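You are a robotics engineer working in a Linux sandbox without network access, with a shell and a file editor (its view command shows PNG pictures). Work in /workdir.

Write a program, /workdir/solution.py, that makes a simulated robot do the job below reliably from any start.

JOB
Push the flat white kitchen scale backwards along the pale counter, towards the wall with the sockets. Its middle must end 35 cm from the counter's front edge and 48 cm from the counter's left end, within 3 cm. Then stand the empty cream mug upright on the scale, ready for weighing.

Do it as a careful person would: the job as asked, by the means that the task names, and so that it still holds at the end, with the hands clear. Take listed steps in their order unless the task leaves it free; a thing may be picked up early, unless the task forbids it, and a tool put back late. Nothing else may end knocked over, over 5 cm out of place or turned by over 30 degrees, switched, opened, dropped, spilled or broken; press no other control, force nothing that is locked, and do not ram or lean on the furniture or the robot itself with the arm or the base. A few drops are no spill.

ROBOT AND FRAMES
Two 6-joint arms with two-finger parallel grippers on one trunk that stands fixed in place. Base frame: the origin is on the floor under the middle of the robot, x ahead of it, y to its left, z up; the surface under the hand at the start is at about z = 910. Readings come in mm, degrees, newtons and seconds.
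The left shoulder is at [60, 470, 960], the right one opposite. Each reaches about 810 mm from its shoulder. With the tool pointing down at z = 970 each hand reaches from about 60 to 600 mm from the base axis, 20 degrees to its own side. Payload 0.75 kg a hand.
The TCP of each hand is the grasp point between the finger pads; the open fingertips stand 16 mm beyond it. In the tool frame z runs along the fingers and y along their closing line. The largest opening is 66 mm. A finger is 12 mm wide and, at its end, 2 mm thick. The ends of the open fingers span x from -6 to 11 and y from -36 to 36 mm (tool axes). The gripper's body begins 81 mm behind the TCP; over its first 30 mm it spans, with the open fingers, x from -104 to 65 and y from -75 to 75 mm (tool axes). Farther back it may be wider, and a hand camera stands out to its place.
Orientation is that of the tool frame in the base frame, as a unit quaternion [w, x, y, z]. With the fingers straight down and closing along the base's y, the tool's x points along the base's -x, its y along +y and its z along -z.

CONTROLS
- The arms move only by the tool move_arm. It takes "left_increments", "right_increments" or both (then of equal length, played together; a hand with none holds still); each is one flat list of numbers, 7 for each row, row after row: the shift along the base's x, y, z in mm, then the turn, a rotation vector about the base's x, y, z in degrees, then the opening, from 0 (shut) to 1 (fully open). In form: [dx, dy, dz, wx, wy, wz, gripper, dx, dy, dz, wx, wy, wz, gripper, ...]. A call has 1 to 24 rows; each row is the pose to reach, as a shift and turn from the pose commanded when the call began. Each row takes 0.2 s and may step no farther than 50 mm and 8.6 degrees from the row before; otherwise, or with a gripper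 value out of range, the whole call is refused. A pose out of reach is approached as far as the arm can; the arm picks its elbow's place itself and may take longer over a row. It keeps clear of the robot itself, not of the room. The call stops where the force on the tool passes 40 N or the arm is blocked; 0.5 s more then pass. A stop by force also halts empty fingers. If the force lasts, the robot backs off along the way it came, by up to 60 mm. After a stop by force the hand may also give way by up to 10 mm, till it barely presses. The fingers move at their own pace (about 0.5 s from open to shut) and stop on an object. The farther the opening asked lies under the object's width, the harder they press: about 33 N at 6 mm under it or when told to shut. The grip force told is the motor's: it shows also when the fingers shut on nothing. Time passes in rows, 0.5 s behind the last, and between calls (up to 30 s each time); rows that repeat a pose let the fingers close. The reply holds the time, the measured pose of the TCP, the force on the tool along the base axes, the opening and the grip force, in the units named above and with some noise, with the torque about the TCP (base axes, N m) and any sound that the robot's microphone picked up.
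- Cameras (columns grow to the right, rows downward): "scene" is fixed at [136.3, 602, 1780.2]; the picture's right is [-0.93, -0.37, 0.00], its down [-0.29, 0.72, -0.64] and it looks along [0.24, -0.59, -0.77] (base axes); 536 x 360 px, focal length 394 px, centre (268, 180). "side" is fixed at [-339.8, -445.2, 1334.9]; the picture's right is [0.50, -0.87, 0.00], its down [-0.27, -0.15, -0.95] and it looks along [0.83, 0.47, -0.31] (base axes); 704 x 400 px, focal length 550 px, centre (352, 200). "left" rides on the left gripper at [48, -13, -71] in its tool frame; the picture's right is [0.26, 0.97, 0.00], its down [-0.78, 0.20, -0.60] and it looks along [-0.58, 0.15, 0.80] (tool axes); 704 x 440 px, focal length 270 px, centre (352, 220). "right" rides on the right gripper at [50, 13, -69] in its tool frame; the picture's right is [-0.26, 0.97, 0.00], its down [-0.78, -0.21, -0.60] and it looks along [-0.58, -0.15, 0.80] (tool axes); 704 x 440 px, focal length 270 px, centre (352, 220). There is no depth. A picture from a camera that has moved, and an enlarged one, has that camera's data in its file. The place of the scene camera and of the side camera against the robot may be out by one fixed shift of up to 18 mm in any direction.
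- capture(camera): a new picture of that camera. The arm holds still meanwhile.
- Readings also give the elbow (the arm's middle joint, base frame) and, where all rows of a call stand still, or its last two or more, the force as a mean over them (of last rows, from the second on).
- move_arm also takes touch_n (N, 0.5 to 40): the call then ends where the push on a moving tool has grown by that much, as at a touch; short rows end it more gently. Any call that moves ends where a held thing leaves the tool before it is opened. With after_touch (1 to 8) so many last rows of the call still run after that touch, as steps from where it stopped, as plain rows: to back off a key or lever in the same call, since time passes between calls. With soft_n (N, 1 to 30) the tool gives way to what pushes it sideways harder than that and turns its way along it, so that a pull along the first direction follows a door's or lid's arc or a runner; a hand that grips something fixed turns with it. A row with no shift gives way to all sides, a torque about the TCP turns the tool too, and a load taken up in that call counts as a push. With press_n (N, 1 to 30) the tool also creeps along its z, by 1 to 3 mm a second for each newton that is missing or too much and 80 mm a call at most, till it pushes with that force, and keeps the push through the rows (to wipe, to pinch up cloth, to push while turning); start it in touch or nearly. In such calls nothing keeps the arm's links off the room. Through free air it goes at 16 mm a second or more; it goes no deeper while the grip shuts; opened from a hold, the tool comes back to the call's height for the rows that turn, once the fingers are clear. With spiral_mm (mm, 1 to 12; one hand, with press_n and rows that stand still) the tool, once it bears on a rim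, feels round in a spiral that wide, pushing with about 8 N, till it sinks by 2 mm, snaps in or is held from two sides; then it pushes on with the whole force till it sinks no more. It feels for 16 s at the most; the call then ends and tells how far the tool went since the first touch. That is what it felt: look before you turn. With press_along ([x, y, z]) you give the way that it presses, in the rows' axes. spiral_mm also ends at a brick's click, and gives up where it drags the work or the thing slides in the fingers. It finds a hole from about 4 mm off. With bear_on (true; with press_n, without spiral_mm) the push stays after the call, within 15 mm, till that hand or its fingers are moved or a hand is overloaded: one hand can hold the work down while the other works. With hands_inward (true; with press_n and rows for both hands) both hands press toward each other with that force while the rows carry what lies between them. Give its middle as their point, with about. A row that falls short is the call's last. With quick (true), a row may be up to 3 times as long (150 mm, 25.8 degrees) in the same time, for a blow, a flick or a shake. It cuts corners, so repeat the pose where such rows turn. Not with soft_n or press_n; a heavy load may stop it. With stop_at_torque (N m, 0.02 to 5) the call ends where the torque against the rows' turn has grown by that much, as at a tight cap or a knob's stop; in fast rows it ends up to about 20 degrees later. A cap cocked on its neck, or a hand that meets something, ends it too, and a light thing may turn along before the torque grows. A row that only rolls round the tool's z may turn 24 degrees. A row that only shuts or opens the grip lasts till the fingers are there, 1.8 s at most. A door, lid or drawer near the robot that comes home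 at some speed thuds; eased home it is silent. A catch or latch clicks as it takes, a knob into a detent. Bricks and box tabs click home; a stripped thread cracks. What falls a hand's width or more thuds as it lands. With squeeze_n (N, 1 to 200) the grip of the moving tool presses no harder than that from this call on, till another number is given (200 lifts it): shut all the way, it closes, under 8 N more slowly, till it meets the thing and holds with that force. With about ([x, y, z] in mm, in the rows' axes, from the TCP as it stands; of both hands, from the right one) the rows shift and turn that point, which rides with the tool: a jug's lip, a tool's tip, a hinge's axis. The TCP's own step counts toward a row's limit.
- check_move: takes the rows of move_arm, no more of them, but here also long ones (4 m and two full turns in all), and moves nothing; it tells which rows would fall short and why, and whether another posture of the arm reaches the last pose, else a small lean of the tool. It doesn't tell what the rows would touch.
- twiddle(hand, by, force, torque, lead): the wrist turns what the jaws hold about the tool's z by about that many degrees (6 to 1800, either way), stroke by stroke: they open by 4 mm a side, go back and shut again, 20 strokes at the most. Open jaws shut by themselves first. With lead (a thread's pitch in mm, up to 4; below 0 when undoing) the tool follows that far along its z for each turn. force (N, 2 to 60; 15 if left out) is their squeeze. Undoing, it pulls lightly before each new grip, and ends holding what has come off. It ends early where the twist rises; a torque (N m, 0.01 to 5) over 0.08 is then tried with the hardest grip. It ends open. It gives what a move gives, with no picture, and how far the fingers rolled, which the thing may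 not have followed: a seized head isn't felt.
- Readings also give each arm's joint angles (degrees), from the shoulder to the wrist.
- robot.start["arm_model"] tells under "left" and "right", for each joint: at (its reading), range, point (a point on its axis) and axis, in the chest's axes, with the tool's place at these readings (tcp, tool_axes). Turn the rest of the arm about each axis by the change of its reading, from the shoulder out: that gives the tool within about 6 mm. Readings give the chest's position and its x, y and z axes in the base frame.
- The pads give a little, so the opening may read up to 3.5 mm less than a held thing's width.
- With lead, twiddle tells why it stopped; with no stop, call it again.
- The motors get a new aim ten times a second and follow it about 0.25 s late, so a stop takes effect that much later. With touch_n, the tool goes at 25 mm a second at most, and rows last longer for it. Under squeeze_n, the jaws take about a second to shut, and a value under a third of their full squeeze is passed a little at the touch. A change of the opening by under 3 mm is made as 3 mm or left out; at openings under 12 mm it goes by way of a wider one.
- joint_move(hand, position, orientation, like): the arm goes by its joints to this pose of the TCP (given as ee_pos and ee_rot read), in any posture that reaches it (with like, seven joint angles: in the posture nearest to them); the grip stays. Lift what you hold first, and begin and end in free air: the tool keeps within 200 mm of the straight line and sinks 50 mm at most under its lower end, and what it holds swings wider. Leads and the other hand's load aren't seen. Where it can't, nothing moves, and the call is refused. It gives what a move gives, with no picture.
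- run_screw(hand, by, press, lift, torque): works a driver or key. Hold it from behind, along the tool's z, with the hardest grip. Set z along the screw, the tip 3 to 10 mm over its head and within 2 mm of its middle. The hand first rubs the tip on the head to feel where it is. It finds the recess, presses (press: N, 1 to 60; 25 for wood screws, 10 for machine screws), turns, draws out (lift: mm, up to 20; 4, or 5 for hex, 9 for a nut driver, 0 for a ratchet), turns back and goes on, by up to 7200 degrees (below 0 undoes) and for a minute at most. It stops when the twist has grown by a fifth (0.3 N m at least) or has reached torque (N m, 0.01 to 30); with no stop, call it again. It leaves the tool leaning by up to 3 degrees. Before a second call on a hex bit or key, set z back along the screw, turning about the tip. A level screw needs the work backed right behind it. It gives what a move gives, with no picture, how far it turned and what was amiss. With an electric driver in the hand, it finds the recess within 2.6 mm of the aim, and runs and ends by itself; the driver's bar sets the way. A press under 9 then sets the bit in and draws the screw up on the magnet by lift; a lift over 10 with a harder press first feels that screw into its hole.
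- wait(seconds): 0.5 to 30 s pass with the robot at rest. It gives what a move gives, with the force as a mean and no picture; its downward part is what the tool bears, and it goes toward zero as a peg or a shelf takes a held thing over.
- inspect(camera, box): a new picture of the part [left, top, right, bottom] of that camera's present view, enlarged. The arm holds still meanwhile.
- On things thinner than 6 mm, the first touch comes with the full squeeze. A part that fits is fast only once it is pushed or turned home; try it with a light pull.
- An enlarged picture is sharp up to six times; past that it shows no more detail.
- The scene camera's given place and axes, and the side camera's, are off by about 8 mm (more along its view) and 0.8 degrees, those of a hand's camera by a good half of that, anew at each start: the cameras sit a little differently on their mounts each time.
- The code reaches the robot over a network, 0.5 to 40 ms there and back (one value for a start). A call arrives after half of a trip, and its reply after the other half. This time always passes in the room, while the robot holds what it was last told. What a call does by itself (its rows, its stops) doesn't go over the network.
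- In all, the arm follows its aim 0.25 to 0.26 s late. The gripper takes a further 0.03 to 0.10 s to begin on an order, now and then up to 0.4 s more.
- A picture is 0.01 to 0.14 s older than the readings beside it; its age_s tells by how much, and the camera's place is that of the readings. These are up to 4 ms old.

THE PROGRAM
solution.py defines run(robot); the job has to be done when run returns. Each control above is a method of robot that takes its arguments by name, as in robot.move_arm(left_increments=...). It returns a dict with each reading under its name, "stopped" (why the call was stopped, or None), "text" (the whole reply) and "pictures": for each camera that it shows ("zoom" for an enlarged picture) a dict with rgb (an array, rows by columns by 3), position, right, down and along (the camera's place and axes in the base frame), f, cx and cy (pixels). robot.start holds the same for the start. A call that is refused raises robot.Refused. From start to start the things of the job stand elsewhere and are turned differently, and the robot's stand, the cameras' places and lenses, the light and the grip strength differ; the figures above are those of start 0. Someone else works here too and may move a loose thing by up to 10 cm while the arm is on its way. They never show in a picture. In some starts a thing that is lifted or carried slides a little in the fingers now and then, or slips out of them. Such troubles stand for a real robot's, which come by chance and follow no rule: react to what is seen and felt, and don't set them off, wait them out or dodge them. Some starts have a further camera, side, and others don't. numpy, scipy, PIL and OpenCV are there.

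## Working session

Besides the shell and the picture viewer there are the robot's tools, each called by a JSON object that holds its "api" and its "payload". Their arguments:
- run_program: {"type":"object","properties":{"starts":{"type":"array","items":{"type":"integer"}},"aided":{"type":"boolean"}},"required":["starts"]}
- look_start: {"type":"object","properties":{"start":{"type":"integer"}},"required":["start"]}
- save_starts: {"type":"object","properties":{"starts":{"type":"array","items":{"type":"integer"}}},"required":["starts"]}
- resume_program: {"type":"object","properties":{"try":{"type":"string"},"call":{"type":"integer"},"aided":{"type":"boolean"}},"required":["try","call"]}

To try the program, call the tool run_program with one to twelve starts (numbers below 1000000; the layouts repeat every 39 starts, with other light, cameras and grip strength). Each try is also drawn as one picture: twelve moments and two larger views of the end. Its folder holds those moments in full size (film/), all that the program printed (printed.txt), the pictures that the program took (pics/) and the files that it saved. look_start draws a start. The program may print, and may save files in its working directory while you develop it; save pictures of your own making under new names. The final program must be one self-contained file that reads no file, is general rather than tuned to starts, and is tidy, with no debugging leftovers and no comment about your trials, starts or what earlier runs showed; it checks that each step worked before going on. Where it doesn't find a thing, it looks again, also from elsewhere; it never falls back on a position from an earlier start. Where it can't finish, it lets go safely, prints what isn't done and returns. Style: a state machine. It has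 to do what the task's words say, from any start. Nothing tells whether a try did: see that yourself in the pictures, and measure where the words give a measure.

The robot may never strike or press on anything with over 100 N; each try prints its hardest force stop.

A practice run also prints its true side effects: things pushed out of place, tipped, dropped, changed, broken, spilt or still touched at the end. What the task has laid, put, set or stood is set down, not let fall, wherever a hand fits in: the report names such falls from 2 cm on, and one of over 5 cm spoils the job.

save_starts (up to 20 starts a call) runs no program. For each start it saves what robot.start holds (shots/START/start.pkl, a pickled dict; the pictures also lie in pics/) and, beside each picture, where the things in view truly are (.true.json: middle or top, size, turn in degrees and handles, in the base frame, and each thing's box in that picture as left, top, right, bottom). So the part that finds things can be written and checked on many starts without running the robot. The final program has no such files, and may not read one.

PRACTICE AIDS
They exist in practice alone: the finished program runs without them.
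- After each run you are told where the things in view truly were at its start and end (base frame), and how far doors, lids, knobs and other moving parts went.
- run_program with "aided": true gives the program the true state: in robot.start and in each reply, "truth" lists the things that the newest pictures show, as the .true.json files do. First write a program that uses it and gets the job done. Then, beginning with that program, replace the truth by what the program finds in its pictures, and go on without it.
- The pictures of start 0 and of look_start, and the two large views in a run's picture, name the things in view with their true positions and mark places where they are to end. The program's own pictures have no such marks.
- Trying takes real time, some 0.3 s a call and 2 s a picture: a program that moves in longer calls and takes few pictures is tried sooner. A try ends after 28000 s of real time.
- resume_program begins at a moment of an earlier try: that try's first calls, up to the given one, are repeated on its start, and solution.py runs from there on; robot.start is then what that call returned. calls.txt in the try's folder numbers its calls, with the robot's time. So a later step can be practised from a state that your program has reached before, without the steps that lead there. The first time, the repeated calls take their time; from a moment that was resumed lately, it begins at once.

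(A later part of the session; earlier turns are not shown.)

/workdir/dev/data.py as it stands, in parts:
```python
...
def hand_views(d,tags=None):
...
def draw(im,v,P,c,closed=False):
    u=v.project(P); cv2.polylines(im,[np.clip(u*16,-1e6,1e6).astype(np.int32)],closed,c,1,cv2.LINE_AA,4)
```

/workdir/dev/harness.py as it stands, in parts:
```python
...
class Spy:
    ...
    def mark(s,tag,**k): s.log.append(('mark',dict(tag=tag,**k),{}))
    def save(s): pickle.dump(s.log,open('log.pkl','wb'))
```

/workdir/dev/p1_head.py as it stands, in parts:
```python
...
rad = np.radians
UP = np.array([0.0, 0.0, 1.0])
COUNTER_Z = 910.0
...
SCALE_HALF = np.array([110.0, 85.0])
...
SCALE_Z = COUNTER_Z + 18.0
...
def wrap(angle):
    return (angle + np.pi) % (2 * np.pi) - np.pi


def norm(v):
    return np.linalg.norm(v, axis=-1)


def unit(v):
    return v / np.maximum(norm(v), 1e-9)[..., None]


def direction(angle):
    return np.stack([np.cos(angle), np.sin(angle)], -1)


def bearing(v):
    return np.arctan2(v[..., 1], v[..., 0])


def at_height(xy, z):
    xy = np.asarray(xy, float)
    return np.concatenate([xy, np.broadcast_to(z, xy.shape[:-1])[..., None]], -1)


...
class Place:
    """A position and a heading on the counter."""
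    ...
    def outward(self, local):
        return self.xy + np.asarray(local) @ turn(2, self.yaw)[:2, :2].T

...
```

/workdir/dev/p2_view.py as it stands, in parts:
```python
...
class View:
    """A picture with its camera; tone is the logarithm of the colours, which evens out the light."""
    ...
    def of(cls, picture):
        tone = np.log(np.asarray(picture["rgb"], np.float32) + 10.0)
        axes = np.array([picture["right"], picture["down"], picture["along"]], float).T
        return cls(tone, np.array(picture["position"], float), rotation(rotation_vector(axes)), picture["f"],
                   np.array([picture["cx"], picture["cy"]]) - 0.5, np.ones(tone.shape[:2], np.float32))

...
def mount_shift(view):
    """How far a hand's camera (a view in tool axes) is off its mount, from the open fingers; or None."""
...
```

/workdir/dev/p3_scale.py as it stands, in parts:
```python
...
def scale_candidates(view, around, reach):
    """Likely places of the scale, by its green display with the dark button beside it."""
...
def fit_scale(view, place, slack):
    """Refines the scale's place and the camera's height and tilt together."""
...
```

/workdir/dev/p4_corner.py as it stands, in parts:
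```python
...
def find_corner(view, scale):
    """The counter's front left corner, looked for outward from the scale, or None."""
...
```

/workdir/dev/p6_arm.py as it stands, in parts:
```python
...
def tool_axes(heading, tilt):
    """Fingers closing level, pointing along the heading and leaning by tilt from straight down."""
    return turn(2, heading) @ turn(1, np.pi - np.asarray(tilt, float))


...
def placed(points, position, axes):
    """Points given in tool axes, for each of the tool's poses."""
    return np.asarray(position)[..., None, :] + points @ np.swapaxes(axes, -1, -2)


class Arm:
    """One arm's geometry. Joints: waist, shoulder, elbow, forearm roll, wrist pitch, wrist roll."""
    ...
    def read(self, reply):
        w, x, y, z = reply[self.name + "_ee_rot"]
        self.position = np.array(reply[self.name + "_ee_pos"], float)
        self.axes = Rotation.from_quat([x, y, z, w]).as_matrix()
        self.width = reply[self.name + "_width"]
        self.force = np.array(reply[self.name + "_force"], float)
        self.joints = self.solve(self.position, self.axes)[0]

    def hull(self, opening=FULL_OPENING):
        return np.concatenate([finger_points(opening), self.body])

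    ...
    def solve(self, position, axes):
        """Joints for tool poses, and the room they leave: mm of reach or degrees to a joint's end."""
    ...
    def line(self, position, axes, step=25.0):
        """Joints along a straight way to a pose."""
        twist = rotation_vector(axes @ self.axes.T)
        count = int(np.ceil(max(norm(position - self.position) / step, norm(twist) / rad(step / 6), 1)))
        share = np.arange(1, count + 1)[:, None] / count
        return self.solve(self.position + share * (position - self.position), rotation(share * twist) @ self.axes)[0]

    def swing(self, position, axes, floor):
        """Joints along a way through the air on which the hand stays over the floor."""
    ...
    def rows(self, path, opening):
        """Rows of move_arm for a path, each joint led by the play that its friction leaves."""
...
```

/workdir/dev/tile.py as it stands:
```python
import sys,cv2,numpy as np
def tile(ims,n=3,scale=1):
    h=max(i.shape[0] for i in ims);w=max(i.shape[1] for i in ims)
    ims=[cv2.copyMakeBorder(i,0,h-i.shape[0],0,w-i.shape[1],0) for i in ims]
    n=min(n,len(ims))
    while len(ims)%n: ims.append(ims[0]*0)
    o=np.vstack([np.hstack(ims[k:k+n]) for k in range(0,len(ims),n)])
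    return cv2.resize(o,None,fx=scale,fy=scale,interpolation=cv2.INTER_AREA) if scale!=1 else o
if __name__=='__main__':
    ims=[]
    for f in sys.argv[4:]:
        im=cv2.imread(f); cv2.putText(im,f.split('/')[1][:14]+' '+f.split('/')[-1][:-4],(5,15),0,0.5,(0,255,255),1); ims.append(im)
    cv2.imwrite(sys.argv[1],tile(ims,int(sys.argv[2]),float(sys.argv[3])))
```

```bash
cd /workdir; cat dev/p6_arm.py dev/harness.py dev/data.py dev/exp1.py dev/t4.py
```

```text
# ---------------------------------------------------------------- the arms

def tool_axes(heading, tilt):
    """Fingers closing level, pointing along the heading and leaning by tilt from straight down."""
    return turn(2, heading) @ turn(1, np.pi - np.asarray(tilt, float))


def box_edges(low, high, spacing=14.0):
    corners = grid(*zip(low, high)).reshape(-1, 3)
    return np.unique(np.concatenate([np.linspace(a, b, 2 + int(norm(b - a) / spacing))
                                     for a in corners for b in corners if (a < b).sum() == 1 and (a <= b).all()]), axis=0)


def finger_points(opening):
    tip, root = box_edges([-2, 0, 16], [9, 2, 17]), box_edges([-25, 6, -43], [29, 29, -42], 60)
    points = np.concatenate([np.linspace(tip, root, 5).reshape(-1, 3), box_edges([-20, 7, -76], [20, 29, -60], 60)])
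    points = points + [0, opening / 2, 0]
    return np.concatenate([points, points * [1, -1, 1]])


def body_points(camera):
    return np.concatenate([box_edges([-20, -76, -100], [22, 76, -78], 20), box_edges(camera - 12, camera + 12, 30),
                           box_edges([-104, -22, -135], [-30, 22, -92], 40), box_edges([-30, -30, -215], [30, 30, -130], 90)])


def placed(points, position, axes):
    """Points given in tool axes, for each of the tool's poses."""
    return np.asarray(position)[..., None, :] + points @ np.swapaxes(axes, -1, -2)


class Arm:
    """One arm's geometry. Joints: waist, shoulder, elbow, forearm roll, wrist pitch, wrist roll."""
    PLAY = rad([0.3, 0.45, 0.45, 0.6, 0.6, 0.6])

    def __init__(self, name, start):
        model = start["arm_model"][name]
        points = np.array(model["point"]) + start["chest position"]
        upper = points[3] - points[1]
        self.name, self.side = name, 1 if name == "left" else -1
        self.shoulder = points[1]
        self.upper, self.fore = norm(upper), norm(points[5] - points[3])
        self.hand = norm(np.array(model["tcp"]) - model["point"][5])
        self.crank = np.arccos(upper[2] / self.upper) * np.sign(upper[0]) - rad(model["at"][1])
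        self.limits = rad(np.delete(model["range"], 2, 0))
        self.limits[4, 0] = rad(10)
        self.lag = np.zeros(6)
        self.opening = FULL_OPENING
        self.read(start)
        camera = View.of(start["pictures"][name])
        self.camera = replace(camera, position=(camera.position - self.position) @ self.axes, axes=self.axes.T @ camera.axes)
        self.mount_shift = None
        self.body = body_points(self.camera.position)

    def read(self, reply):
        w, x, y, z = reply[self.name + "_ee_rot"]
        self.position = np.array(reply[self.name + "_ee_pos"], float)
        self.axes = Rotation.from_quat([x, y, z, w]).as_matrix()
        self.width = reply[self.name + "_width"]
        self.force = np.array(reply[self.name + "_force"], float)
        self.joints = self.solve(self.position, self.axes)[0]

    def hull(self, opening=FULL_OPENING):
        return np.concatenate([finger_points(opening), self.body])

    def arm_joints(self, wrist):
        """The first three joints for a place of the wrist, and the reach left over there."""
        d = wrist - self.shoulder
        full = self.upper + self.fore
        length = np.clip(norm(d), 60.0, full - 0.1)
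        inner = np.arccos((self.upper ** 2 + length ** 2 - self.fore ** 2) / (2 * self.upper * length))
        bend = np.arccos((length ** 2 - self.upper ** 2 - self.fore ** 2) / (2 * self.upper * self.fore))
        lean = np.arctan2(norm(d[..., :2]), d[..., 2]) - inner
        return np.stack([bearing(d), lean - self.crank, bend + self.crank], -1), full - norm(d)

    def solve(self, position, axes):
        """Joints for tool poses, and the room they leave: mm of reach or degrees to a joint's end."""
        first, spare = self.arm_joints(position - self.hand * axes[..., 2])
        m = np.swapaxes(turn(2, first[..., 0]) @ turn(1, first[..., 1] + first[..., 2]), -1, -2) @ axes
        last = np.stack([np.arctan2(m[..., 1, 2], m[..., 0, 2]), np.arccos(np.clip(m[..., 2, 2], -1, 1)),
                         np.arctan2(m[..., 2, 1], -m[..., 2, 0])], -1)
        joints = np.concatenate([first, last], -1)
        ends = np.degrees(np.minimum(joints - self.limits[:, 0], self.limits[:, 1] - joints).min(-1))
        return joints, np.minimum(spare, 3 * ends)

    def pose(self, joints):
        q = np.moveaxis(joints, -1, 0)
        waist = turn(2, q[0])
        fore = waist @ turn(1, q[1] + q[2])
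        axes = fore @ turn(2, q[3]) @ turn(1, q[4]) @ turn(2, q[5])
        elbow = self.shoulder + self.upper * (waist @ turn(1, q[1] + self.crank))[..., 2]
        return elbow + self.fore * fore[..., 2] + self.hand * axes[..., 2], axes

    def line(self, position, axes, step=25.0):
        """Joints along a straight way to a pose."""
        twist = rotation_vector(axes @ self.axes.T)
        count = int(np.ceil(max(norm(position - self.position) / step, norm(twist) / rad(step / 6), 1)))
        share = np.arange(1, count + 1)[:, None] / count
        return self.solve(self.position + share * (position - self.position), rotation(share * twist) @ self.axes)[0]

    def swing(self, position, axes, floor):
        """Joints along a way through the air on which the hand stays over the floor."""
        goal, hull = self.solve(position, axes)[0], self.hull()
        share = np.linspace(0, 1, 200)[:, None]
        wrist = (1 - share) * (self.position - self.hand * self.axes[:, 2]) + share * (position - self.hand * axes[:, 2])
        joints = self.joints + share * (goal - self.joints)
        joints[:, :3] = self.arm_joints(wrist)[0]
        lowest = placed(hull, *self.pose(joints))[..., 2].min(1)
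        least = np.minimum(floor, np.minimum(lowest[0] + 400 * share[:, 0], lowest[-1] + 400 * (1 - share[:, 0])))
        joints[:, :3] = self.arm_joints(wrist + np.maximum(least - lowest, 0)[:, None] * UP)[0]
        places, turns = self.pose(joints)
        effort = np.maximum(norm(np.diff(places, axis=0)) / 36, norm(rotation_vector(turns[1:] @ turns[:-1].swapaxes(1, 2))) / rad(6))
        effort = np.concatenate([[0], np.cumsum(effort + 1e-9)])
        count = int(np.ceil(effort[-1])) + 1
        marks = np.minimum(np.arange(1, count + 1) - 0.5, count - 1) / (count - 1) * effort[-1]
        return np.stack([np.interp(marks, effort, column) for column in joints.T], -1)

    def rows(self, path, opening):
        """Rows of move_arm for a path, each joint led by the play that its friction leaves."""
        origin, origin_axes = self.pose(self.joints + self.lag)
        rows, last = [], self.joints
        for joints in path:
            self.lag = np.clip(self.lag + 8 * (joints - last), -self.PLAY, self.PLAY)
            position, axes = self.pose(joints + self.lag)
            rows += [*(position - origin), *np.degrees(rotation_vector(axes @ origin_axes.T)), opening / FULL_OPENING]
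            last = joints
        return [float(v) for v in rows]

    def in_tool_axes(self, view):
        return replace(view, position=(view.position - self.position) @ self.axes, axes=self.axes.T @ view.axes)

    def free_picture(self, view, opening, slack):
        """One where a picture (a view in tool axes) isn't covered by the fingers."""
        free = np.ones(view.free.shape, np.uint8)
        for side in (1, -1):
            finger = FINGER + [0, (opening - FULL_OPENING) / 2, 0]
            points = np.concatenate([finger, finger[[0, 0, 3, 3]] + [[4, 0, -4], [0, 0, -25], [-2, 0, -6], [5, 0, -50]]])
            outline = cv2.convexHull(np.clip(view.project(points * [1, side, 1]), -2e4, 2e4).astype(np.int32))
            cv2.fillConvexPoly(free, outline, 0)
        return cv2.erode(free, np.ones((2 * slack + 1,) * 2, np.uint8)).astype(np.float32)

    def margins(self, positions, axes, points):
        """How many pixels these points would lie from the fingers and the picture's border, for each pose."""
        camera = self.camera.corrected(np.zeros(3) if self.mount_shift is None else self.mount_shift, np.zeros(3))
        free = np.pad(self.free_picture(camera, FULL_OPENING, 0)[1:-1, 1:-1], 1).astype(np.uint8)
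        room = cv2.distanceTransform(free, cv2.DIST_L2, 3)
        return pick(room, camera.project((points - positions[:, None]) @ axes))

    def lookouts(self, target, low, high, count=60000):
        """Poses in reach with the camera in a box, looking more or less at the target."""
        random = np.random.default_rng(0)
        eyes = random.uniform(low, high, (count, 3))
        along = unit(unit(target - eyes) + random.normal(0, 0.25, (count, 3)))
        right = unit(np.cross(along, at_height(direction(random.uniform(-np.pi, np.pi, count)), 0.0)))
        axes = np.stack([right, np.cross(along, right), along], -1) @ self.camera.axes.T
        positions = eyes - axes @ self.camera.position
        joints, spare = self.solve(positions, axes)
        keep = (spare > 15) & (np.abs(joints[:, 3]) < rad(75)) & (np.abs(joints[:, 5]) < rad(140))
        return positions[keep], axes[keep]


# ======== development only
import pickle, traceback
np.set_printoptions(precision=1,suppress=True,linewidth=200)
class Spy:
    def __init__(s,robot): s._r=robot; s.start=robot.start; s.Refused=robot.Refused; s.log=[('start',{},robot.start)]; s.truth={}; s.note(robot.start)
    def note(s,r):
        for t in r.get('truth') or []:
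            n=t['name']
            if n=='mug': n='blue' if abs(t['yaw']-90)<3 and t['centre'][1]>s.truth.get('cream',{'centre':[0,1e9]})['centre'][1]+30 or s.isblue(t,r) else 'cream'
            s.truth[n]=t
    def isblue(s,t,r):
        m=[u for u in r['truth'] if u['name']=='mug']
        if 'blue' in s.truth: return np.hypot(*(np.array(t['centre'])-s.truth['blue']['centre'])[:2])<15
        return len(m)==2 and t['centre'][1]==max(u['centre'][1] for u in m)
    def __getattr__(s,n):
        f=getattr(s._r,n)
        def g(**k):
            r=f(**k); s.log.append((n,k,r)); s.note(r); return r
        return g
    def mark(s,tag,**k): s.log.append(('mark',dict(tag=tag,**k),{}))
    def save(s): pickle.dump(s.log,open('log.pkl','wb'))
import pickle,glob,json,sys,time
sys.path.insert(0,'dev')
from tile import tile
exec(''.join(open(f).read() for f in sorted(glob.glob('dev/p[1-6]_*.py'))))
np.set_printoptions(precision=1,suppress=True,linewidth=200)
def hand_views(d,tags=None):
    L=pickle.load(open(d+'/log.pkl','rb')); s=L[0][2]
    arms={n:Arm(n,s) for n in('left','right')}
    for a in arms.values():
        a.mount_shift=mount_shift(a.camera)
    truth={}; tag=None
    for name,k,r in L:
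        if name=='mark': tag=k['tag']
        if 'left_ee_pos' in r:
            for a in arms.values(): a.read(r)
        T=r.get('truth') or []
        m=sorted([t for t in T if t['name']=='mug'],key=lambda t:t['centre'][1])
        for t in T: truth[t['name']]=t
        if len(m)==2 and 'blue' not in truth: truth['blue']=m[1]
        for t in m:
            if 'blue' in truth and norm(np.array(t['centre'])-truth['blue']['centre'])>15: truth['cream']=t
        if name=='capture' and k['camera'] in arms and (tags is None or tag in tags):
            a=arms[k['camera']]; p=r['pictures'][a.name]; v=View.of(p)
            if a.mount_shift is None: a.mount_shift=mount_shift(a.in_tool_axes(v))
            v=v.corrected(a.axes@(a.mount_shift if a.mount_shift is not None else np.zeros(3)),np.zeros(3))
            v.free=a.free_picture(a.in_tool_axes(v),a.width,3 if a.mount_shift is not None else 20)
            yield tag,a,v,p['rgb'],dict(truth)
def draw(im,v,P,c,closed=False):
    u=v.project(P); cv2.polylines(im,[np.clip(u*16,-1e6,1e6).astype(np.int32)],closed,c,1,cv2.LINE_AA,4)
def run(robot):
    robot=Spy(robot)
    try: exp(robot)
    finally: robot.save()
def exp(robot):
    arms={n:Arm(n,robot.start) for n in('left','right')}
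    for a in arms.values(): a.mount_shift=mount_shift(a.camera); a.true=np.zeros(6)
    def move(a,path):
        path=list(path)+[path[-1]]
        while path:
            part,path=path[:24],path[24:]
            q0,l0=a.joints,a.lag
            r=robot.move_arm(**{a.name+'_increments':a.rows(part,66)})
            for b in arms.values(): b.read(r)
            a.true=a.true+(part[-1]+a.lag-q0-l0)-(a.joints-q0)
            robot.mark('lag',arm=a.name,true=a.true,sign=a.lag/a.PLAY)
            if r['stopped'] or 'out of reach' in r['text']: print(r['text'][-500:])
        print(a.name,'err',a.position-a.pose(part[-1])[0],'lag',np.round(np.degrees(a.true)*10),np.round(a.lag/a.PLAY),'t',r['clock'])
    def park(a): move(a,a.swing(np.array([270,a.side*480,1130.]),tool_axes(0,rad(10)),1050))
    T=robot.truth
    top=T['tea counter worktop']; corner=np.array([280,top['top'][1]+750]); sc=np.array(T['kitchen scale']['centre'][:2]); mug=np.array(T['cream']['centre'][:2])
    def look(a,must,wish,low,high,tag,avoid=None):
        P,A=a.lookouts(must.mean(0),low,high)
        m=a.margins(P,A,must).min(1); k=m>5; P,A,m=P[k],A[k],m[k]
        h=placed(a.hull(),P,A); k=(h[...,2].min(1)>1050)&(h[...,0].max(1)<520); P,A,m=P[k],A[k],m[k]
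        if not len(P): print('no view',tag); return
        eye=P+A@a.camera.position; d=must-eye[:,None]
        cost=np.maximum(30-m,0)/10+(norm(d)**2/-d[...,2]).mean(1)/200-2*(a.margins(P,A,wish)>15).mean(1)
        if avoid is not None: cost+=5*(norm(eye-avoid)<110)
        k=np.argmin(cost); print(tag,len(P),'eye',eye[k],'margin',m[k],'cost',cost[k],np.degrees(a.solve(P[k],A[k])[0]))
        move(a,a.swing(P[k],A[k],1050)); robot.mark(tag,arm=a.name); robot.capture(camera=a.name)
        return eye[k]
    L,R=arms['left'],arms['right']
    park(R)
    marks=at_height(sc+np.array([[-98,32],[-98,-66],[-74,32],[-74,-66],[92,20],[92,-20]]),SCALE_Z)
    must=np.concatenate([marks,at_height(corner+np.array([[0,0],[80,0],[0,-150]]),COUNTER_Z)])
    wish=at_height(corner+np.array([[0,-250],[0,-350],[0,-450],[150,0],[220,0]]),COUNTER_Z)
    e=look(L,must,wish,[200,sc[1],1100],[420,corner[1],1450],'survey')
    look(L,must,wish,[200,sc[1],1100],[420,corner[1],1450],'survey',e)
    ring=np.concatenate([at_height(mug+80*direction(np.arange(8)*np.pi/4),980),at_height(mug+42*direction(np.arange(8)*np.pi/4),910)])
    look(L,ring,ring,[150,mug[1]-200,1100],[480,mug[1]+200,1350],'mug')
    park(L)
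    look(R,must,wish,[200,sc[1]-100,1100],[420,corner[1],1450],'survey')
    look(R,ring,ring,[150,mug[1]-200,1100],[480,mug[1]+200,1350],'mug')
exec(open('dev/data.py').read())
for d in sys.argv[1:]:
    for tag,a,v,rgb,T in hand_views(d,['survey']):
        sc=np.array(T['kitchen scale']['centre'][:2]); co=np.array([280,T['tea counter worktop']['top'][1]+750])
        c=scale_candidates(v,sc,(120,120)); out=f'{d[5:]} {a.name[0]} '
        f=fit_scale(v,c[0][1],np.array([6,rad(3),rad(3)])) if c else None
        if f is None: print(out,'no scale',c[0][0] if c else 0); continue
        v2,S,m,fit=f
        out+=f'{c[0][0]:.2f} n{len(m)} cost {fit.cost:.1f} S{S.xy-sc} {np.degrees(S.yaw):.1f} c{fit.x[3:]*[1,57.3,57.3]}'
        r=find_corner(v2,S)
        if r: out+=f' C{r[0].xy-co} {np.degrees(r[0].yaw):.1f} rel{r[0].inward(S.xy)-(sc-co)} {np.round(np.array(r[1:])*100)}'
        print(out)
```

```bash
cd /workdir; ls runs/005_start1 runs/005_start1/pics; cat runs/005_start1/printed.txt; python3 dev/tile.py v/a.png 2 1 $(ls runs/005_start1/pics/*left.png | tail -3) $(ls runs/005_start1/pics/*right.png | tail -2); python3 dev/t4.py runs/005*; nproc
```

```text
runs/005_start1:
calls.txt
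film
film.png
log.pkl
pics
printed.txt
solution.py

runs/005_start1/pics:
000_left.json
000_left.png
000_right.json
000_right.png
000_scene.json
000_scene.png
000_side.json
000_side.png
004_left.json
004_left.png
006_left.json
006_left.png
012_left.json
012_left.png
018_right.json
018_right.png
020_right.json
020_right.png
right err [2.5 0.1 3.2] lag [ 12. -12.  16. -11. -12.  10.] [-1. -1.  1.  1. -1. -1.] t 3.1
survey 893 eye [ 320.1  197.  1305.3] margin 37.662823 cost 0.6350749846627859 [ -32.9  -11.2   81.1  -29.6   80.3 -124. ]
left err [ 3.9 -2.1 -1. ] lag [  8. -15.  17. -17.  -9.  13.] [ 1. -1.  1. -1. -1. -1.] t 7.5
survey 893 eye [ 389.1  104.5 1247.3] margin 25.06875 cost 0.6848824494024326 [ -38.2   11.6   62.6  -29.5   84.5 -133.4]
left err [-7.   1.1  1.4] lag [  7.   2.   1. -20.  -2.  15.] [-1.  1. -1. -1.  1. -1.] t 9.4
mug 5329 eye [ 344.6  156.  1201.3] margin 30.709217 cost -0.5618178641714349 [-58.2  -9.7 110.   58.8  33.2 118.2]
left err [-1.2 -0.1  1. ] lag [-12. -29.  57.  94. -53. -99.] [-1. -1.  1.  1. -1.  1.] t 22.7
left err [ 0.  -1.3  3.1] lag [  4. -36.  79.  72. -83. -84.] [ 1.  1. -1. -1.  1. -1.] t 31.4
survey 461 eye [ 272.4  -37.9 1255.8] margin 32.148514 cost 0.5578426584135348 [49.5 12.2 65.4 42.4 77.9 90.2]
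right err [-4.   2.7 -4.6] lag [ 10.  -9.  12.  -1. -18.   2.] [ 1.  1. -1.  1. -1.  1.] t 35.4
mug 1460 eye [ 266.4   74.3 1175.6] margin 30.470446 cost -0.30339771813336514 [58.7 30.  52.9 36.5 61.  79.2]
right err [ 2.1 -3.2 -5.5] lag [ 13.  -7.   1. -12. -18.   8.] [ 1.  1. -1. -1. -1. -1.] t 37.3
005_start1 l  no scale 0.46143526
005_start1 l  no scale 0.6361681
005_start1 r 0.83 n4 cost 1.1 S[-1.2  6. ] -2.1 c[-5.4 -1.1 -0.8] C[ 6.7 32.6] -3.0 rel[ 13. -18.] [150. 100. 100.   0.  93.]
005_start14 l 0.77 n3 cost 0.4 S[1.7 2.4] -2.2 c[-2.1  1.7 -1.5] C[25.6 10.8] -5.0 rel[22. -1.] [109.  62.  94.   0.  91.]
005_start14 l 0.89 n4 cost 1.0 S[-13.8   3.2] -0.9 c[0.  2.3 1. ] C[-5.5  9.3] -2.0 rel[10. -3.] [147.  97. 100.   0.  88.]
005_start14 r 0.92 n3 cost 0.4 S[-8.5 10.8] -1.8 c[3.9 0.3 1.1] C[-82.7  -0.2] 6.0 rel[20. -3.] [ 70.  52.  96. 100.  77.]
005_start6 l 0.90 n4 cost 1.5 S[ -1.7 -16.6] -0.9 c[ 4.  -3.2  1.2] C[  6.6 -11.6] -2.0 rel[11.  1.] [120.  76. 100.  17.  92.]
005_start6 l 0.93 n4 cost 1.4 S[  5.  -11.8] -0.6 c[ 0.  -2.9  1.7] C[-10.  -14.8] 0.0 rel[15.  3.] [148. 100. 100.   6. 100.]
005_start6 r 0.88 n4 cost 1.5 S[ 20.6 -28.3] -0.1 c[ 4.7 -3.   0.5] C[ 23.9 -98.3] -1.0 rel[ 5. 73.] [119.  77.  96.  19.  98.]
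2
```

View /workdir/v/a.png

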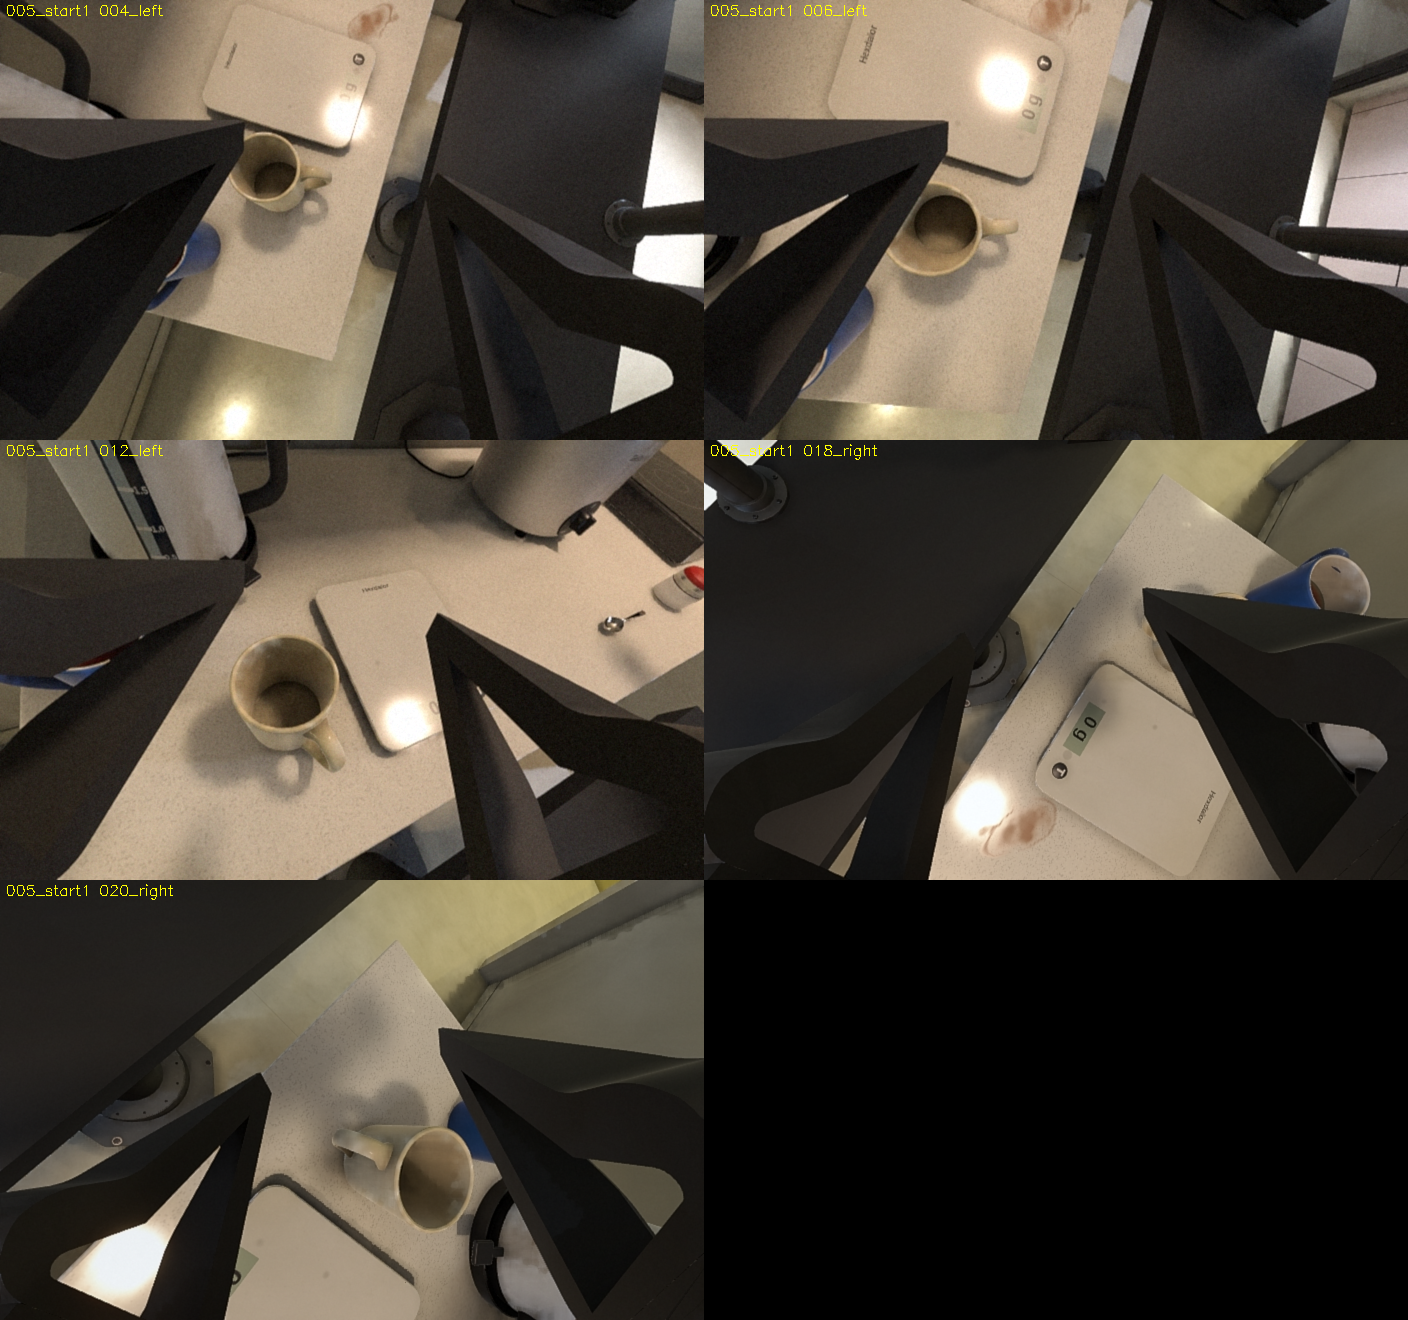

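```bash
cd /workdir; cat > dev/t5.py <<'E'
exec(open('dev/data.py').read())
ims=[]
def outline():
    a=np.linspace(0,2*np.pi,80,endpoint=False)+.01
    return np.sign(direction(a))*(SCALE_HALF-20)+20*direction(a)
for d in sys.argv[1:]:
    for tag,a,v,rgb,T in hand_views(d,['survey']):
        sc=np.array(T['kitchen scale']['centre'][:2]); co=np.array([280,T['tea counter worktop']['top'][1]+750])
        c=scale_candidates(v,sc,(120,120))
        f=fit_scale(v,c[0][1],np.array([6,rad(3),rad(3)])) if c else None
        if f is None: continue
        v2,S,m,fit=f
        r=find_corner(v2,S)
        im=np.ascontiguousarray(rgb).copy()
        draw(im,v2,at_height(S.outward(outline()),SCALE_Z),(255,0,0),True)
        draw(im,v2,at_height(r[0].outward([[0,-600],[0,0],[300,0]]),COUNTER_Z),(0,255,0))
        draw(im,v2,at_height(S.outward(co-sc+np.array([[0,-600],[0,0],[300,0]])),COUNTER_Z),(0,0,255))
        ims.append(im)
        print(T['tea counter worktop'],T['kitchen scale'])
while len(ims)%2: ims.append(ims[0]*0)
cv2.imwrite('v/a.png',np.vstack([np.hstack(ims[i:i+2]) for i in range(0,len(ims),2)])[...,::-1])
E
python3 dev/t5.py runs/005_start14 runs/005_start6
```

```text
{'name': 'tea counter worktop', 'top': [579.0, -200.0, 910.0], 'size': [1492.0, 596.0], 'yaw': -90.0} {'name': 'kitchen scale', 'centre': [366.0, 29.0, 919.0], 'size': [170.0, 220.0, 18.0], 'yaw': -90.0, 'tilt': 0, 'foot_top_z': [910.0, 928.0]}
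{'name': 'tea counter worktop', 'top': [579.0, -200.0, 910.0], 'size': [1492.0, 596.0], 'yaw': -90.0} {'name': 'kitchen scale', 'centre': [366.0, 29.0, 919.0], 'size': [170.0, 220.0, 18.0], 'yaw': -90.0, 'tilt': 0, 'foot_top_z': [910.0, 928.0]}
{'name': 'tea counter worktop', 'top': [579.0, -200.0, 910.0], 'size': [1492.0, 596.0], 'yaw': -90.0} {'name': 'kitchen scale', 'centre': [366.0, 29.0, 919.0], 'size': [170.0, 220.0, 18.0], 'yaw': -90.0, 'tilt': 0, 'foot_top_z': [910.0, 928.0]}
{'name': 'tea counter worktop', 'top': [579.0, -400.0, 910.0], 'size': [1492.0, 596.0], 'yaw': -90.0} {'name': 'kitchen scale', 'centre': [451.0, -201.0, 919.0], 'size': [170.0, 220.0, 18.0], 'yaw': -90.0, 'tilt': 0, 'foot_top_z': [910.0, 928.0]}
{'name': 'tea counter worktop', 'top': [579.0, -400.0, 910.0], 'size': [1492.0, 596.0], 'yaw': -90.0} {'name': 'kitchen scale', 'centre': [451.0, -201.0, 919.0], 'size': [170.0, 220.0, 18.0], 'yaw': -90.0, 'tilt': 0, 'foot_top_z': [910.0, 928.0]}
{'name': 'tea counter worktop', 'top': [579.0, -400.0, 910.0], 'size': [1492.0, 596.0], 'yaw': -90.0} {'name': 'kitchen scale', 'centre': [451.0, -201.0, 919.0], 'size': [170.0, 220.0, 18.0], 'yaw': -90.0, 'tilt': 0, 'foot_top_z': [910.0, 928.0]}
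```

View /workdir/v/a.png

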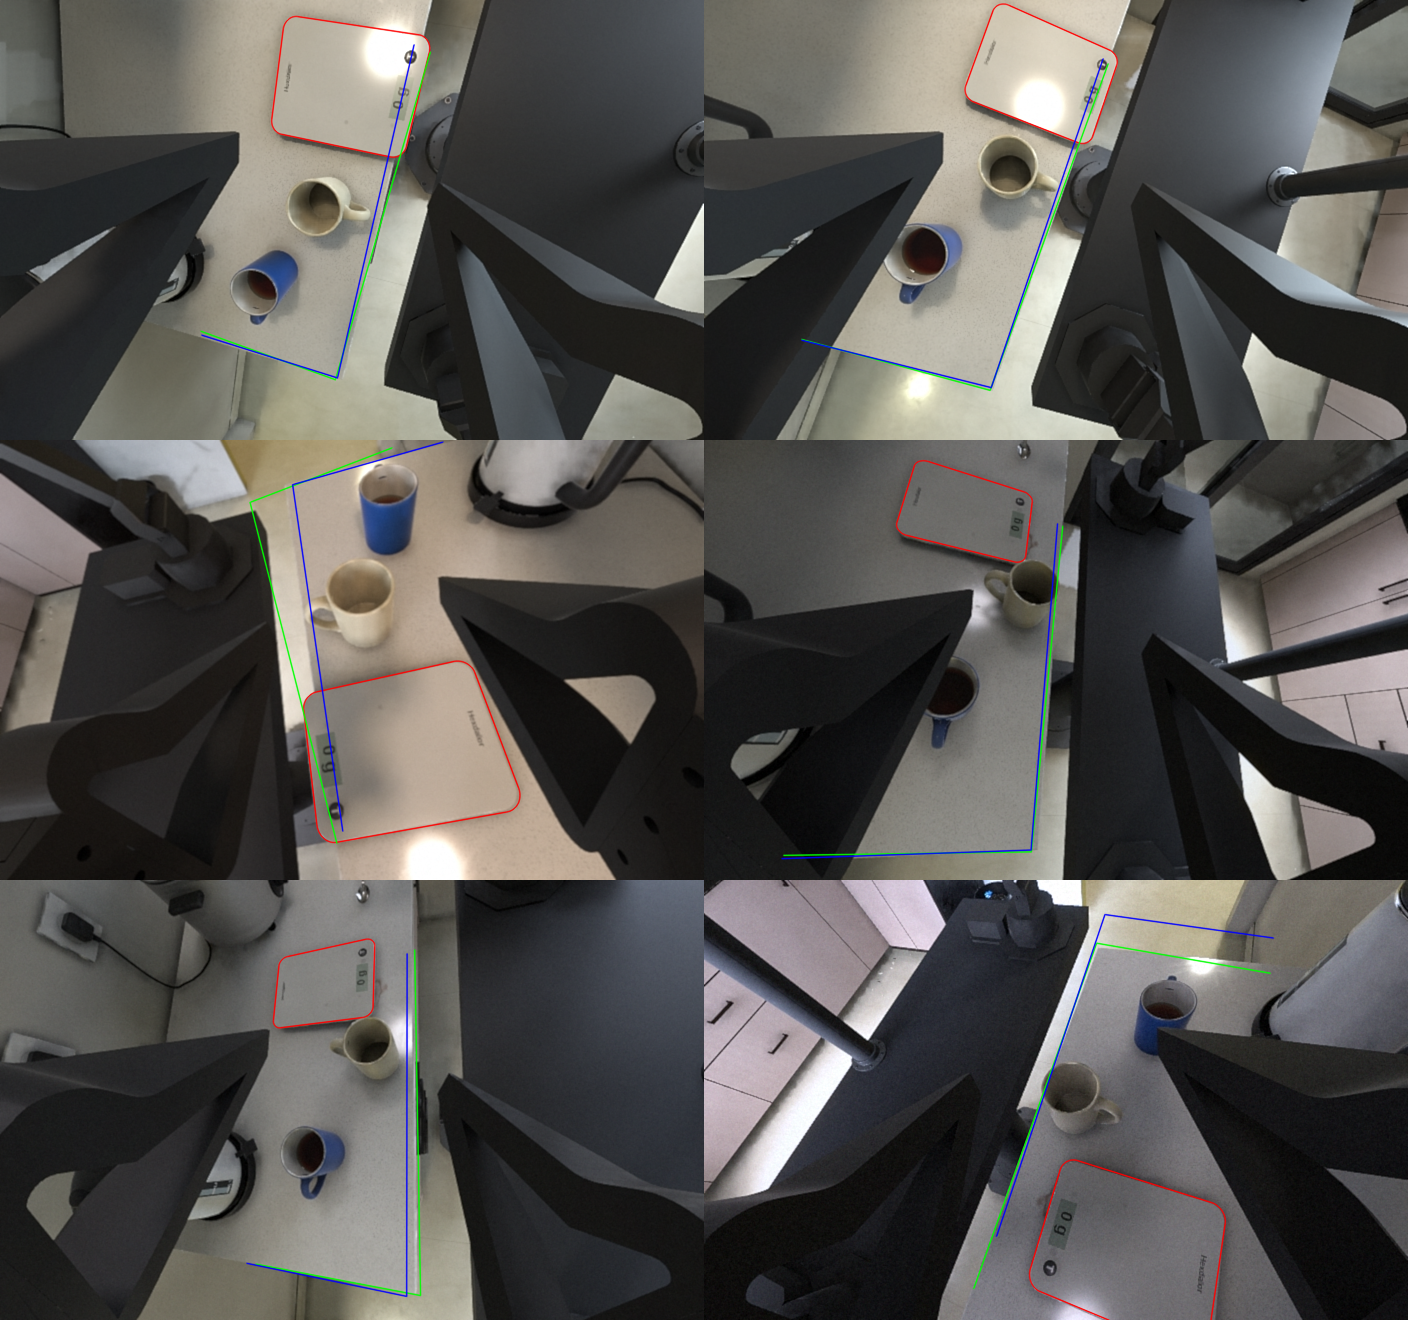

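View /workdir/start0/pics/000_side.png

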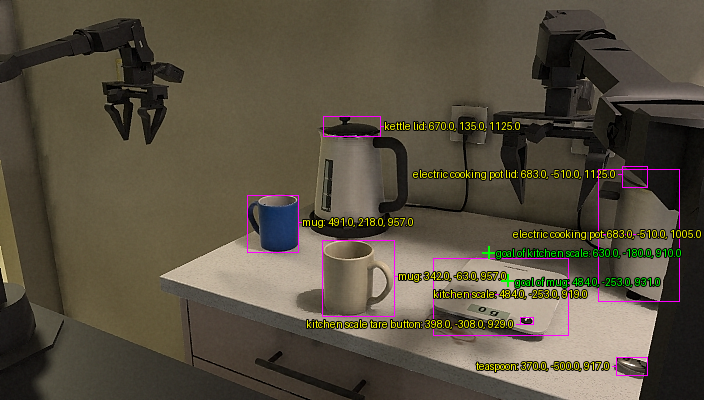

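```bash
cd /workdir; ls pics start0 start0/pics; python3 -c "
import json
for t in json.load(open('shots/0/pics/000_side.true.json')): print(t)
" 2>&1 | cut -c1-260
```

```text
pics:

start0:
pics

start0/pics:
000_left.json
000_left.png
000_right.json
000_right.png
000_scene.json
000_scene.png
000_side.json
000_side.png
time_s
things
```

```bash
cd /workdir; python3 -c "
import json
for t in json.load(open('shots/0/pics/000_side.true.json'))['things']: print(t)
for s in range(20):
    import glob
    for f in glob.glob(f'shots/{s}/pics/000_scene.true.json'):
        for t in json.load(open(f))['things']:
            if 'worktop' in t['name']: print(s,t['top'],t['size'])
" 2>&1 | cut -c1-260
cat > dev/t6.py <<'E'
exec(open('dev/data.py').read())
ims=[]
for s in (0,3,5,7,9,12):
    st=pickle.load(open(f'shots/{s}/start.pkl','rb'))
    T={t['name']:t for t in json.load(open(f'shots/{s}/pics/000_scene.true.json'))['things']}
    p=st['pictures']['scene']; v=View.of(p); im=cv2.resize(np.ascontiguousarray(p['rgb']),None,fx=1.3,fy=1.3,interpolation=cv2.INTER_CUBIC)
    ims.append(im)
cv2.imwrite('v/a.png',np.vstack([np.hstack(ims[i:i+2]) for i in range(0,len(ims),2)])[...,::-1]) if len({i.shape for i in ims})==1 else print([i.shape for i in ims])
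E
python3 dev/t6.py
```

```text
{'name': 'kitchen scale', 'centre': [484.0, -253.0, 919.0], 'size': [170.0, 220.0, 18.0], 'yaw': -90.0, 'tilt': 0, 'foot_top_z': [910.0, 928.0], 'box': [433, 258, 568, 335]}
{'name': 'tea counter worktop', 'top': [579.0, -450.0, 910.0], 'size': [1492.0, 596.0], 'yaw': -90.0}
{'name': 'mug', 'centre': [342.0, -63.0, 957.0], 'size': [116.0, 78.0, 95.0], 'yaw': -89.0, 'tilt': 0, 'foot_top_z': [910.0, 1005.0], 'handles': [[343.0, -116.0, 965.0]], 'box': [322, 240, 394, 316]}
{'name': 'kitchen scale tare button', 'centre': [398.0, -308.0, 929.0], 'handles': [[398.0, -308.0, 931.0]], 'moves': 'slides', 'axis': [0.0, 0.0, -1.0], 'now': -0.0, 'shut_open': [0.0, 2.0], 'box': [520, 317, 533, 324]}
{'name': 'teaspoon', 'centre': [370.0, -500.0, 917.0], 'size': [140.0, 29.0, 14.0], 'yaw': 90.0, 'tilt': 0, 'foot_top_z': [910.0, 924.0], 'handles': [[370.0, -519.0, 917.0]], 'box': [616, 357, 647, 375]}
{'name': 'electric cooking pot heat dial', 'centre': [553.0, -510.0, 962.0], 'handles': [[555.0, -510.0, 962.0]], 'moves': 'turns', 'axis': [-1.0, 0.0, 0.0], 'pivot': [563.0, -510.0, 962.0], 'now': 210.0, 'shut_open': [210.0, 0.0]}
{'name': 'mug', 'centre': [491.0, 218.0, 957.0], 'size': [116.0, 78.0, 95.0], 'yaw': 90.0, 'tilt': 0, 'foot_top_z': [910.0, 1005.0], 'handles': [[491.0, 272.0, 965.0]], 'box': [247, 195, 298, 252]}
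{'name': 'electric cooking pot lid', 'centre': [683.0, -510.0, 1125.0], 'size': [240.0, 236.0, 63.0], 'yaw': -90.0, 'tilt': 0, 'foot_top_z': [1093.0, 1156.0], 'handles': [[683.0, -510.0, 1148.0]], 'box': [622, 166, 647, 187]}
{'name': 'dial', 'centre': [380.0, -670.0, 958.0], 'moves': 'turns', 'axis': [0.0, 0.0, -1.0], 'pivot': [380.0, -670.0, 949.0], 'now': 0.0, 'shut_open': [0.0, 355.0]}
{'name': 'kitchen timer', 'centre': [380.0, -670.0, 927.0], 'size': [62.0, 62.0, 34.0], 'yaw': -90.0, 'tilt': 0, 'foot_top_z': [910.0, 944.0]}
{'name': 'electric cooking pot', 'centre': [683.0, -510.0, 1005.0], 'size': [300.0, 236.0, 190.0], 'yaw': -90.0, 'tilt': 0, 'foot_top_z': [910.0, 1100.0], 'handles': [[683.0, -650.0, 1062.0], [683.0, -370.0, 1062.0]], 'box': [598, 169, 679, 301]}
{'name': 'kettle lid', 'centre': [670.0, 135.0, 1125.0], 'handles': [[670.0, 151.0, 1148.0]], 'moves': 'turns', 'axis': [1.0, 0.0, 0.0], 'pivot': [670.0, 77.0, 1125.0], 'now': -0.0, 'shut_open': [0.0, 82.0], 'box': [323, 116, 380, 136]}
0 [579.0, -450.0, 910.0] [1492.0, 596.0]
1 [579.0, -400.0, 910.0] [1492.0, 596.0]
2 [579.0, -400.0, 910.0] [1492.0, 596.0]
3 [579.0, -400.0, 910.0] [1492.0, 596.0]
4 [579.0, -400.0, 910.0] [1492.0, 596.0]
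5 [579.0, -400.0, 910.0] [1492.0, 596.0]
6 [579.0, -400.0, 910.0] [1492.0, 596.0]
7 [579.0, -400.0, 910.0] [1492.0, 596.0]
8 [579.0, -400.0, 910.0] [1492.0, 596.0]
9 [579.0, -450.0, 910.0] [1492.0, 596.0]
10 [579.0, -400.0, 910.0] [1492.0, 596.0]
11 [579.0, -400.0, 910.0] [1492.0, 596.0]
12 [579.0, -450.0, 910.0] [1492.0, 596.0]
13 [579.0, -400.0, 910.0] [1492.0, 596.0]
14 [579.0, -200.0, 910.0] [1492.0, 596.0]
15 [579.0, -450.0, 910.0] [1492.0, 596.0]
16 [579.0, -450.0, 910.0] [1492.0, 596.0]
17 [579.0, -200.0, 910.0] [1492.0, 596.0]
18 [579.0, -400.0, 910.0] [1492.0, 596.0]
19 [579.0, -450.0, 910.0] [1492.0, 596.0]
```

```bash
cd /workdir; cat > dev/exp2.py <<'E'
def run(robot):
    robot=Spy(robot)
    try: exp(robot)
    finally: robot.save()
def outline(count=720):
    a=(np.arange(count)+.5)*2*np.pi/count
    c=np.sign(direction(a))*(SCALE_HALF-20)+20*direction(a)
    d=np.concatenate([[0],np.cumsum(norm(np.roll(c,-1,0)-c))]); s=np.arange(0,d[-1],1.0)
    return np.stack([np.interp(s,d,np.append(c[:,k],c[0,k])) for k in (0,1)],-1)
def exp(robot):
    arms={n:Arm(n,robot.start) for n in('left','right')}
    for a in arms.values(): a.mount_shift=mount_shift(a.camera)
    def move(a,path,opening=None,**k):
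        if opening is not None: a.opening=opening
        path=list(path)+[path[-1]]
        while path:
            part,path=path[:24],path[24:]
            r=robot.move_arm(**{a.name+'_increments':a.rows(part,a.opening)},**k)
            for b in arms.values(): b.read(r)
            if r['stopped'] or 'out of reach' in r['text']: print(r['text'][-300:])
        return r
    def settle(a,P,A,n=2):
        for i in range(n):
            move(a,a.line(P,A))
            e=a.position-P
            if norm(e)<2: break
        return e
    def show(tag,a):
        robot.mark(tag,arm=a.name); robot.capture(camera=a.name); robot.capture(camera='scene')
        s,m=T['kitchen scale'],T['cream']
        print(tag,'tcp',a.position,'F',a.force,'w',a.width,'scale',s['centre'],s['yaw'],s['tilt'],'mug',m['centre'],m['yaw'],m['tilt'],m['foot_top_z'])
    def park(a): move(a,a.swing(np.array([270,a.side*480,1130.]),tool_axes(0,rad(10)),1050))
    T=robot.truth
    top=T['tea counter worktop']; goal=np.array([630,top['top'][1]+750-480]); S=Place(np.array(T['kitchen scale']['centre'][:2]),rad(T['kitchen scale']['yaw']+90))
    a,b=(arms['left'],arms['right']) if goal[1]>0 else (arms['right'],arms['left'])
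    park(b)
    d=unit(goal-S.xy); O=S.outward(outline()); n=len(O)
    j=np.array([ (i+np.argmin(np.abs(norm(np.roll(O,-i,0)[:120]-O[i])-66)))%n for i in range(n)])
    mid=(O+O[j])/2-S.xy; off=np.abs(mid@[-d[1],d[0]])+1e3*(mid@d>0); i=np.argmin(off)
    ch=O[j[i]]-O[i]; head=bearing(ch)+np.pi/2; c0=S.xy+mid[i]; c1=c0+goal-S.xy
    def pose(c,t,z=917):
        A=tool_axes(head,t); return at_height(c,z)-A@[3,0,16]-at_height(2*direction(head),0),A
    for t in rad(np.arange(10,46,2)):
        if min(a.solve(*pose(c,t))[1] for c in (c0,c1))>20 and a.solve(*pose(c0-25*d,t,980))[1]>10: break
    print('dir',np.degrees(bearing(d)),'head',np.degrees(wrap(head)),'tilt',np.degrees(t))
    move(a,a.swing(*pose(c0-25*d,t,1030),1020)); move(a,a.line(*pose(c0-25*d,t,975))); show('over',a)
    print(settle(a,*pose(c0-25*d,t))); show('down',a)
    N=int(np.ceil(norm(c1-c0)/70))
    for k in range(1,N+1):
        P,A=pose(c0+(c1-c0)*k/N,t); move(a,a.line(P,A,10)); print(a.position-P); show('push',a)
    move(a,a.line(*pose(c1-25*d,t,925))); move(a,a.line(*pose(c1-60*d,t,975))); show('pushed',a)
    S=Place(np.array(T['kitchen scale']['centre'][:2]))
    move(a,a.swing(*pose(c1-160*d,t,1060),1000))
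    M=Place(np.array(T['cream']['centre'][:2]),rad(T['cream']['yaw'])); B=np.array(T['blue']['centre'][:2])
    def gpose(c,head,side,t,z):
        A=tool_axes(head,t); back=8*np.tan(t)
        return at_height(c+37*direction(head+side*np.pi/2)+back*direction(head),z+95-11)-A@[3,0,2],A
    best=None
    for t in rad(np.arange(10,58,2)):
      for side in (1,-1):
        hs=rad(np.arange(-180,180,5.))
        sp2=[min(a.solve(*gpose(S.xy,h,side,t,z))[1] for z in (925,955)) for h in hs]
        if max(sp2)<10: continue
        for h in hs:
            if abs(wrap(h+side*np.pi/2-M.yaw))<rad(50): continue
            P,A=gpose(M.xy,h,side,t,910)
            sp=min(a.solve(P,A)[1],a.solve(P+55*UP,A)[1])
            if sp<10 or abs(a.solve(P,A)[0][5])>rad(100): continue
            H=placed(a.hull(50),P,A); cl=np.hypot(np.maximum(norm(H[:,:2]-B)-39,0),np.maximum(H[:,2]-1005,0)).min()
            if cl<15: continue
            c=np.degrees(t)-min(sp,40)/10
            if best is None or c<best[0]: best=(c,t,side,h,hs[np.argmax(sp2)])
    c,t,side,h,h2=best; print('grasp tilt',np.degrees(t),side,np.degrees([h,h2]))
    move(a,a.swing(*gpose(M.xy,h,side,t,965),1030)); show('hover',a)
    move(a,a.line(*gpose(M.xy,h,side,t,945)),50); print(settle(a,*gpose(M.xy,h,side,t,910))); show('in',a)
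    move(a,[a.joints],0); show('shut',a)
    move(a,a.line(*gpose(M.xy,h,side,t,950),10)); show('lift',a)
    via=np.array([min(M.xy[0],470),S.xy[1]+40])
    move(a,a.line(*gpose(via,h+wrap(h2-h)/2,side,t,950),20)); show('via',a)
    move(a,a.line(*gpose(S.xy,h2,side,t,950),20)); show('above',a)
    for z in (938,930,924):
        P,A=gpose(S.xy,h2,side,t,z); move(a,a.line(P,A,5)); print(a.position-P); show('lower',a)
    move(a,[a.joints],50); show('open',a)
    P,A=gpose(S.xy,h2,side,t,928); move(a,a.line(P-60*A[:,2]*[.5,.5,1],A,10)); show('out',a)
    move(a,a.line(P-60*A[:,2]+[-120,0,40],A),66)
    park(a); show('end',a)
E
cat dev/p1_head.py dev/p2_view.py dev/p6_arm.py dev/harness.py dev/exp2.py > solution.py; python3 -c "import solution"
```

```text
(no output)
```

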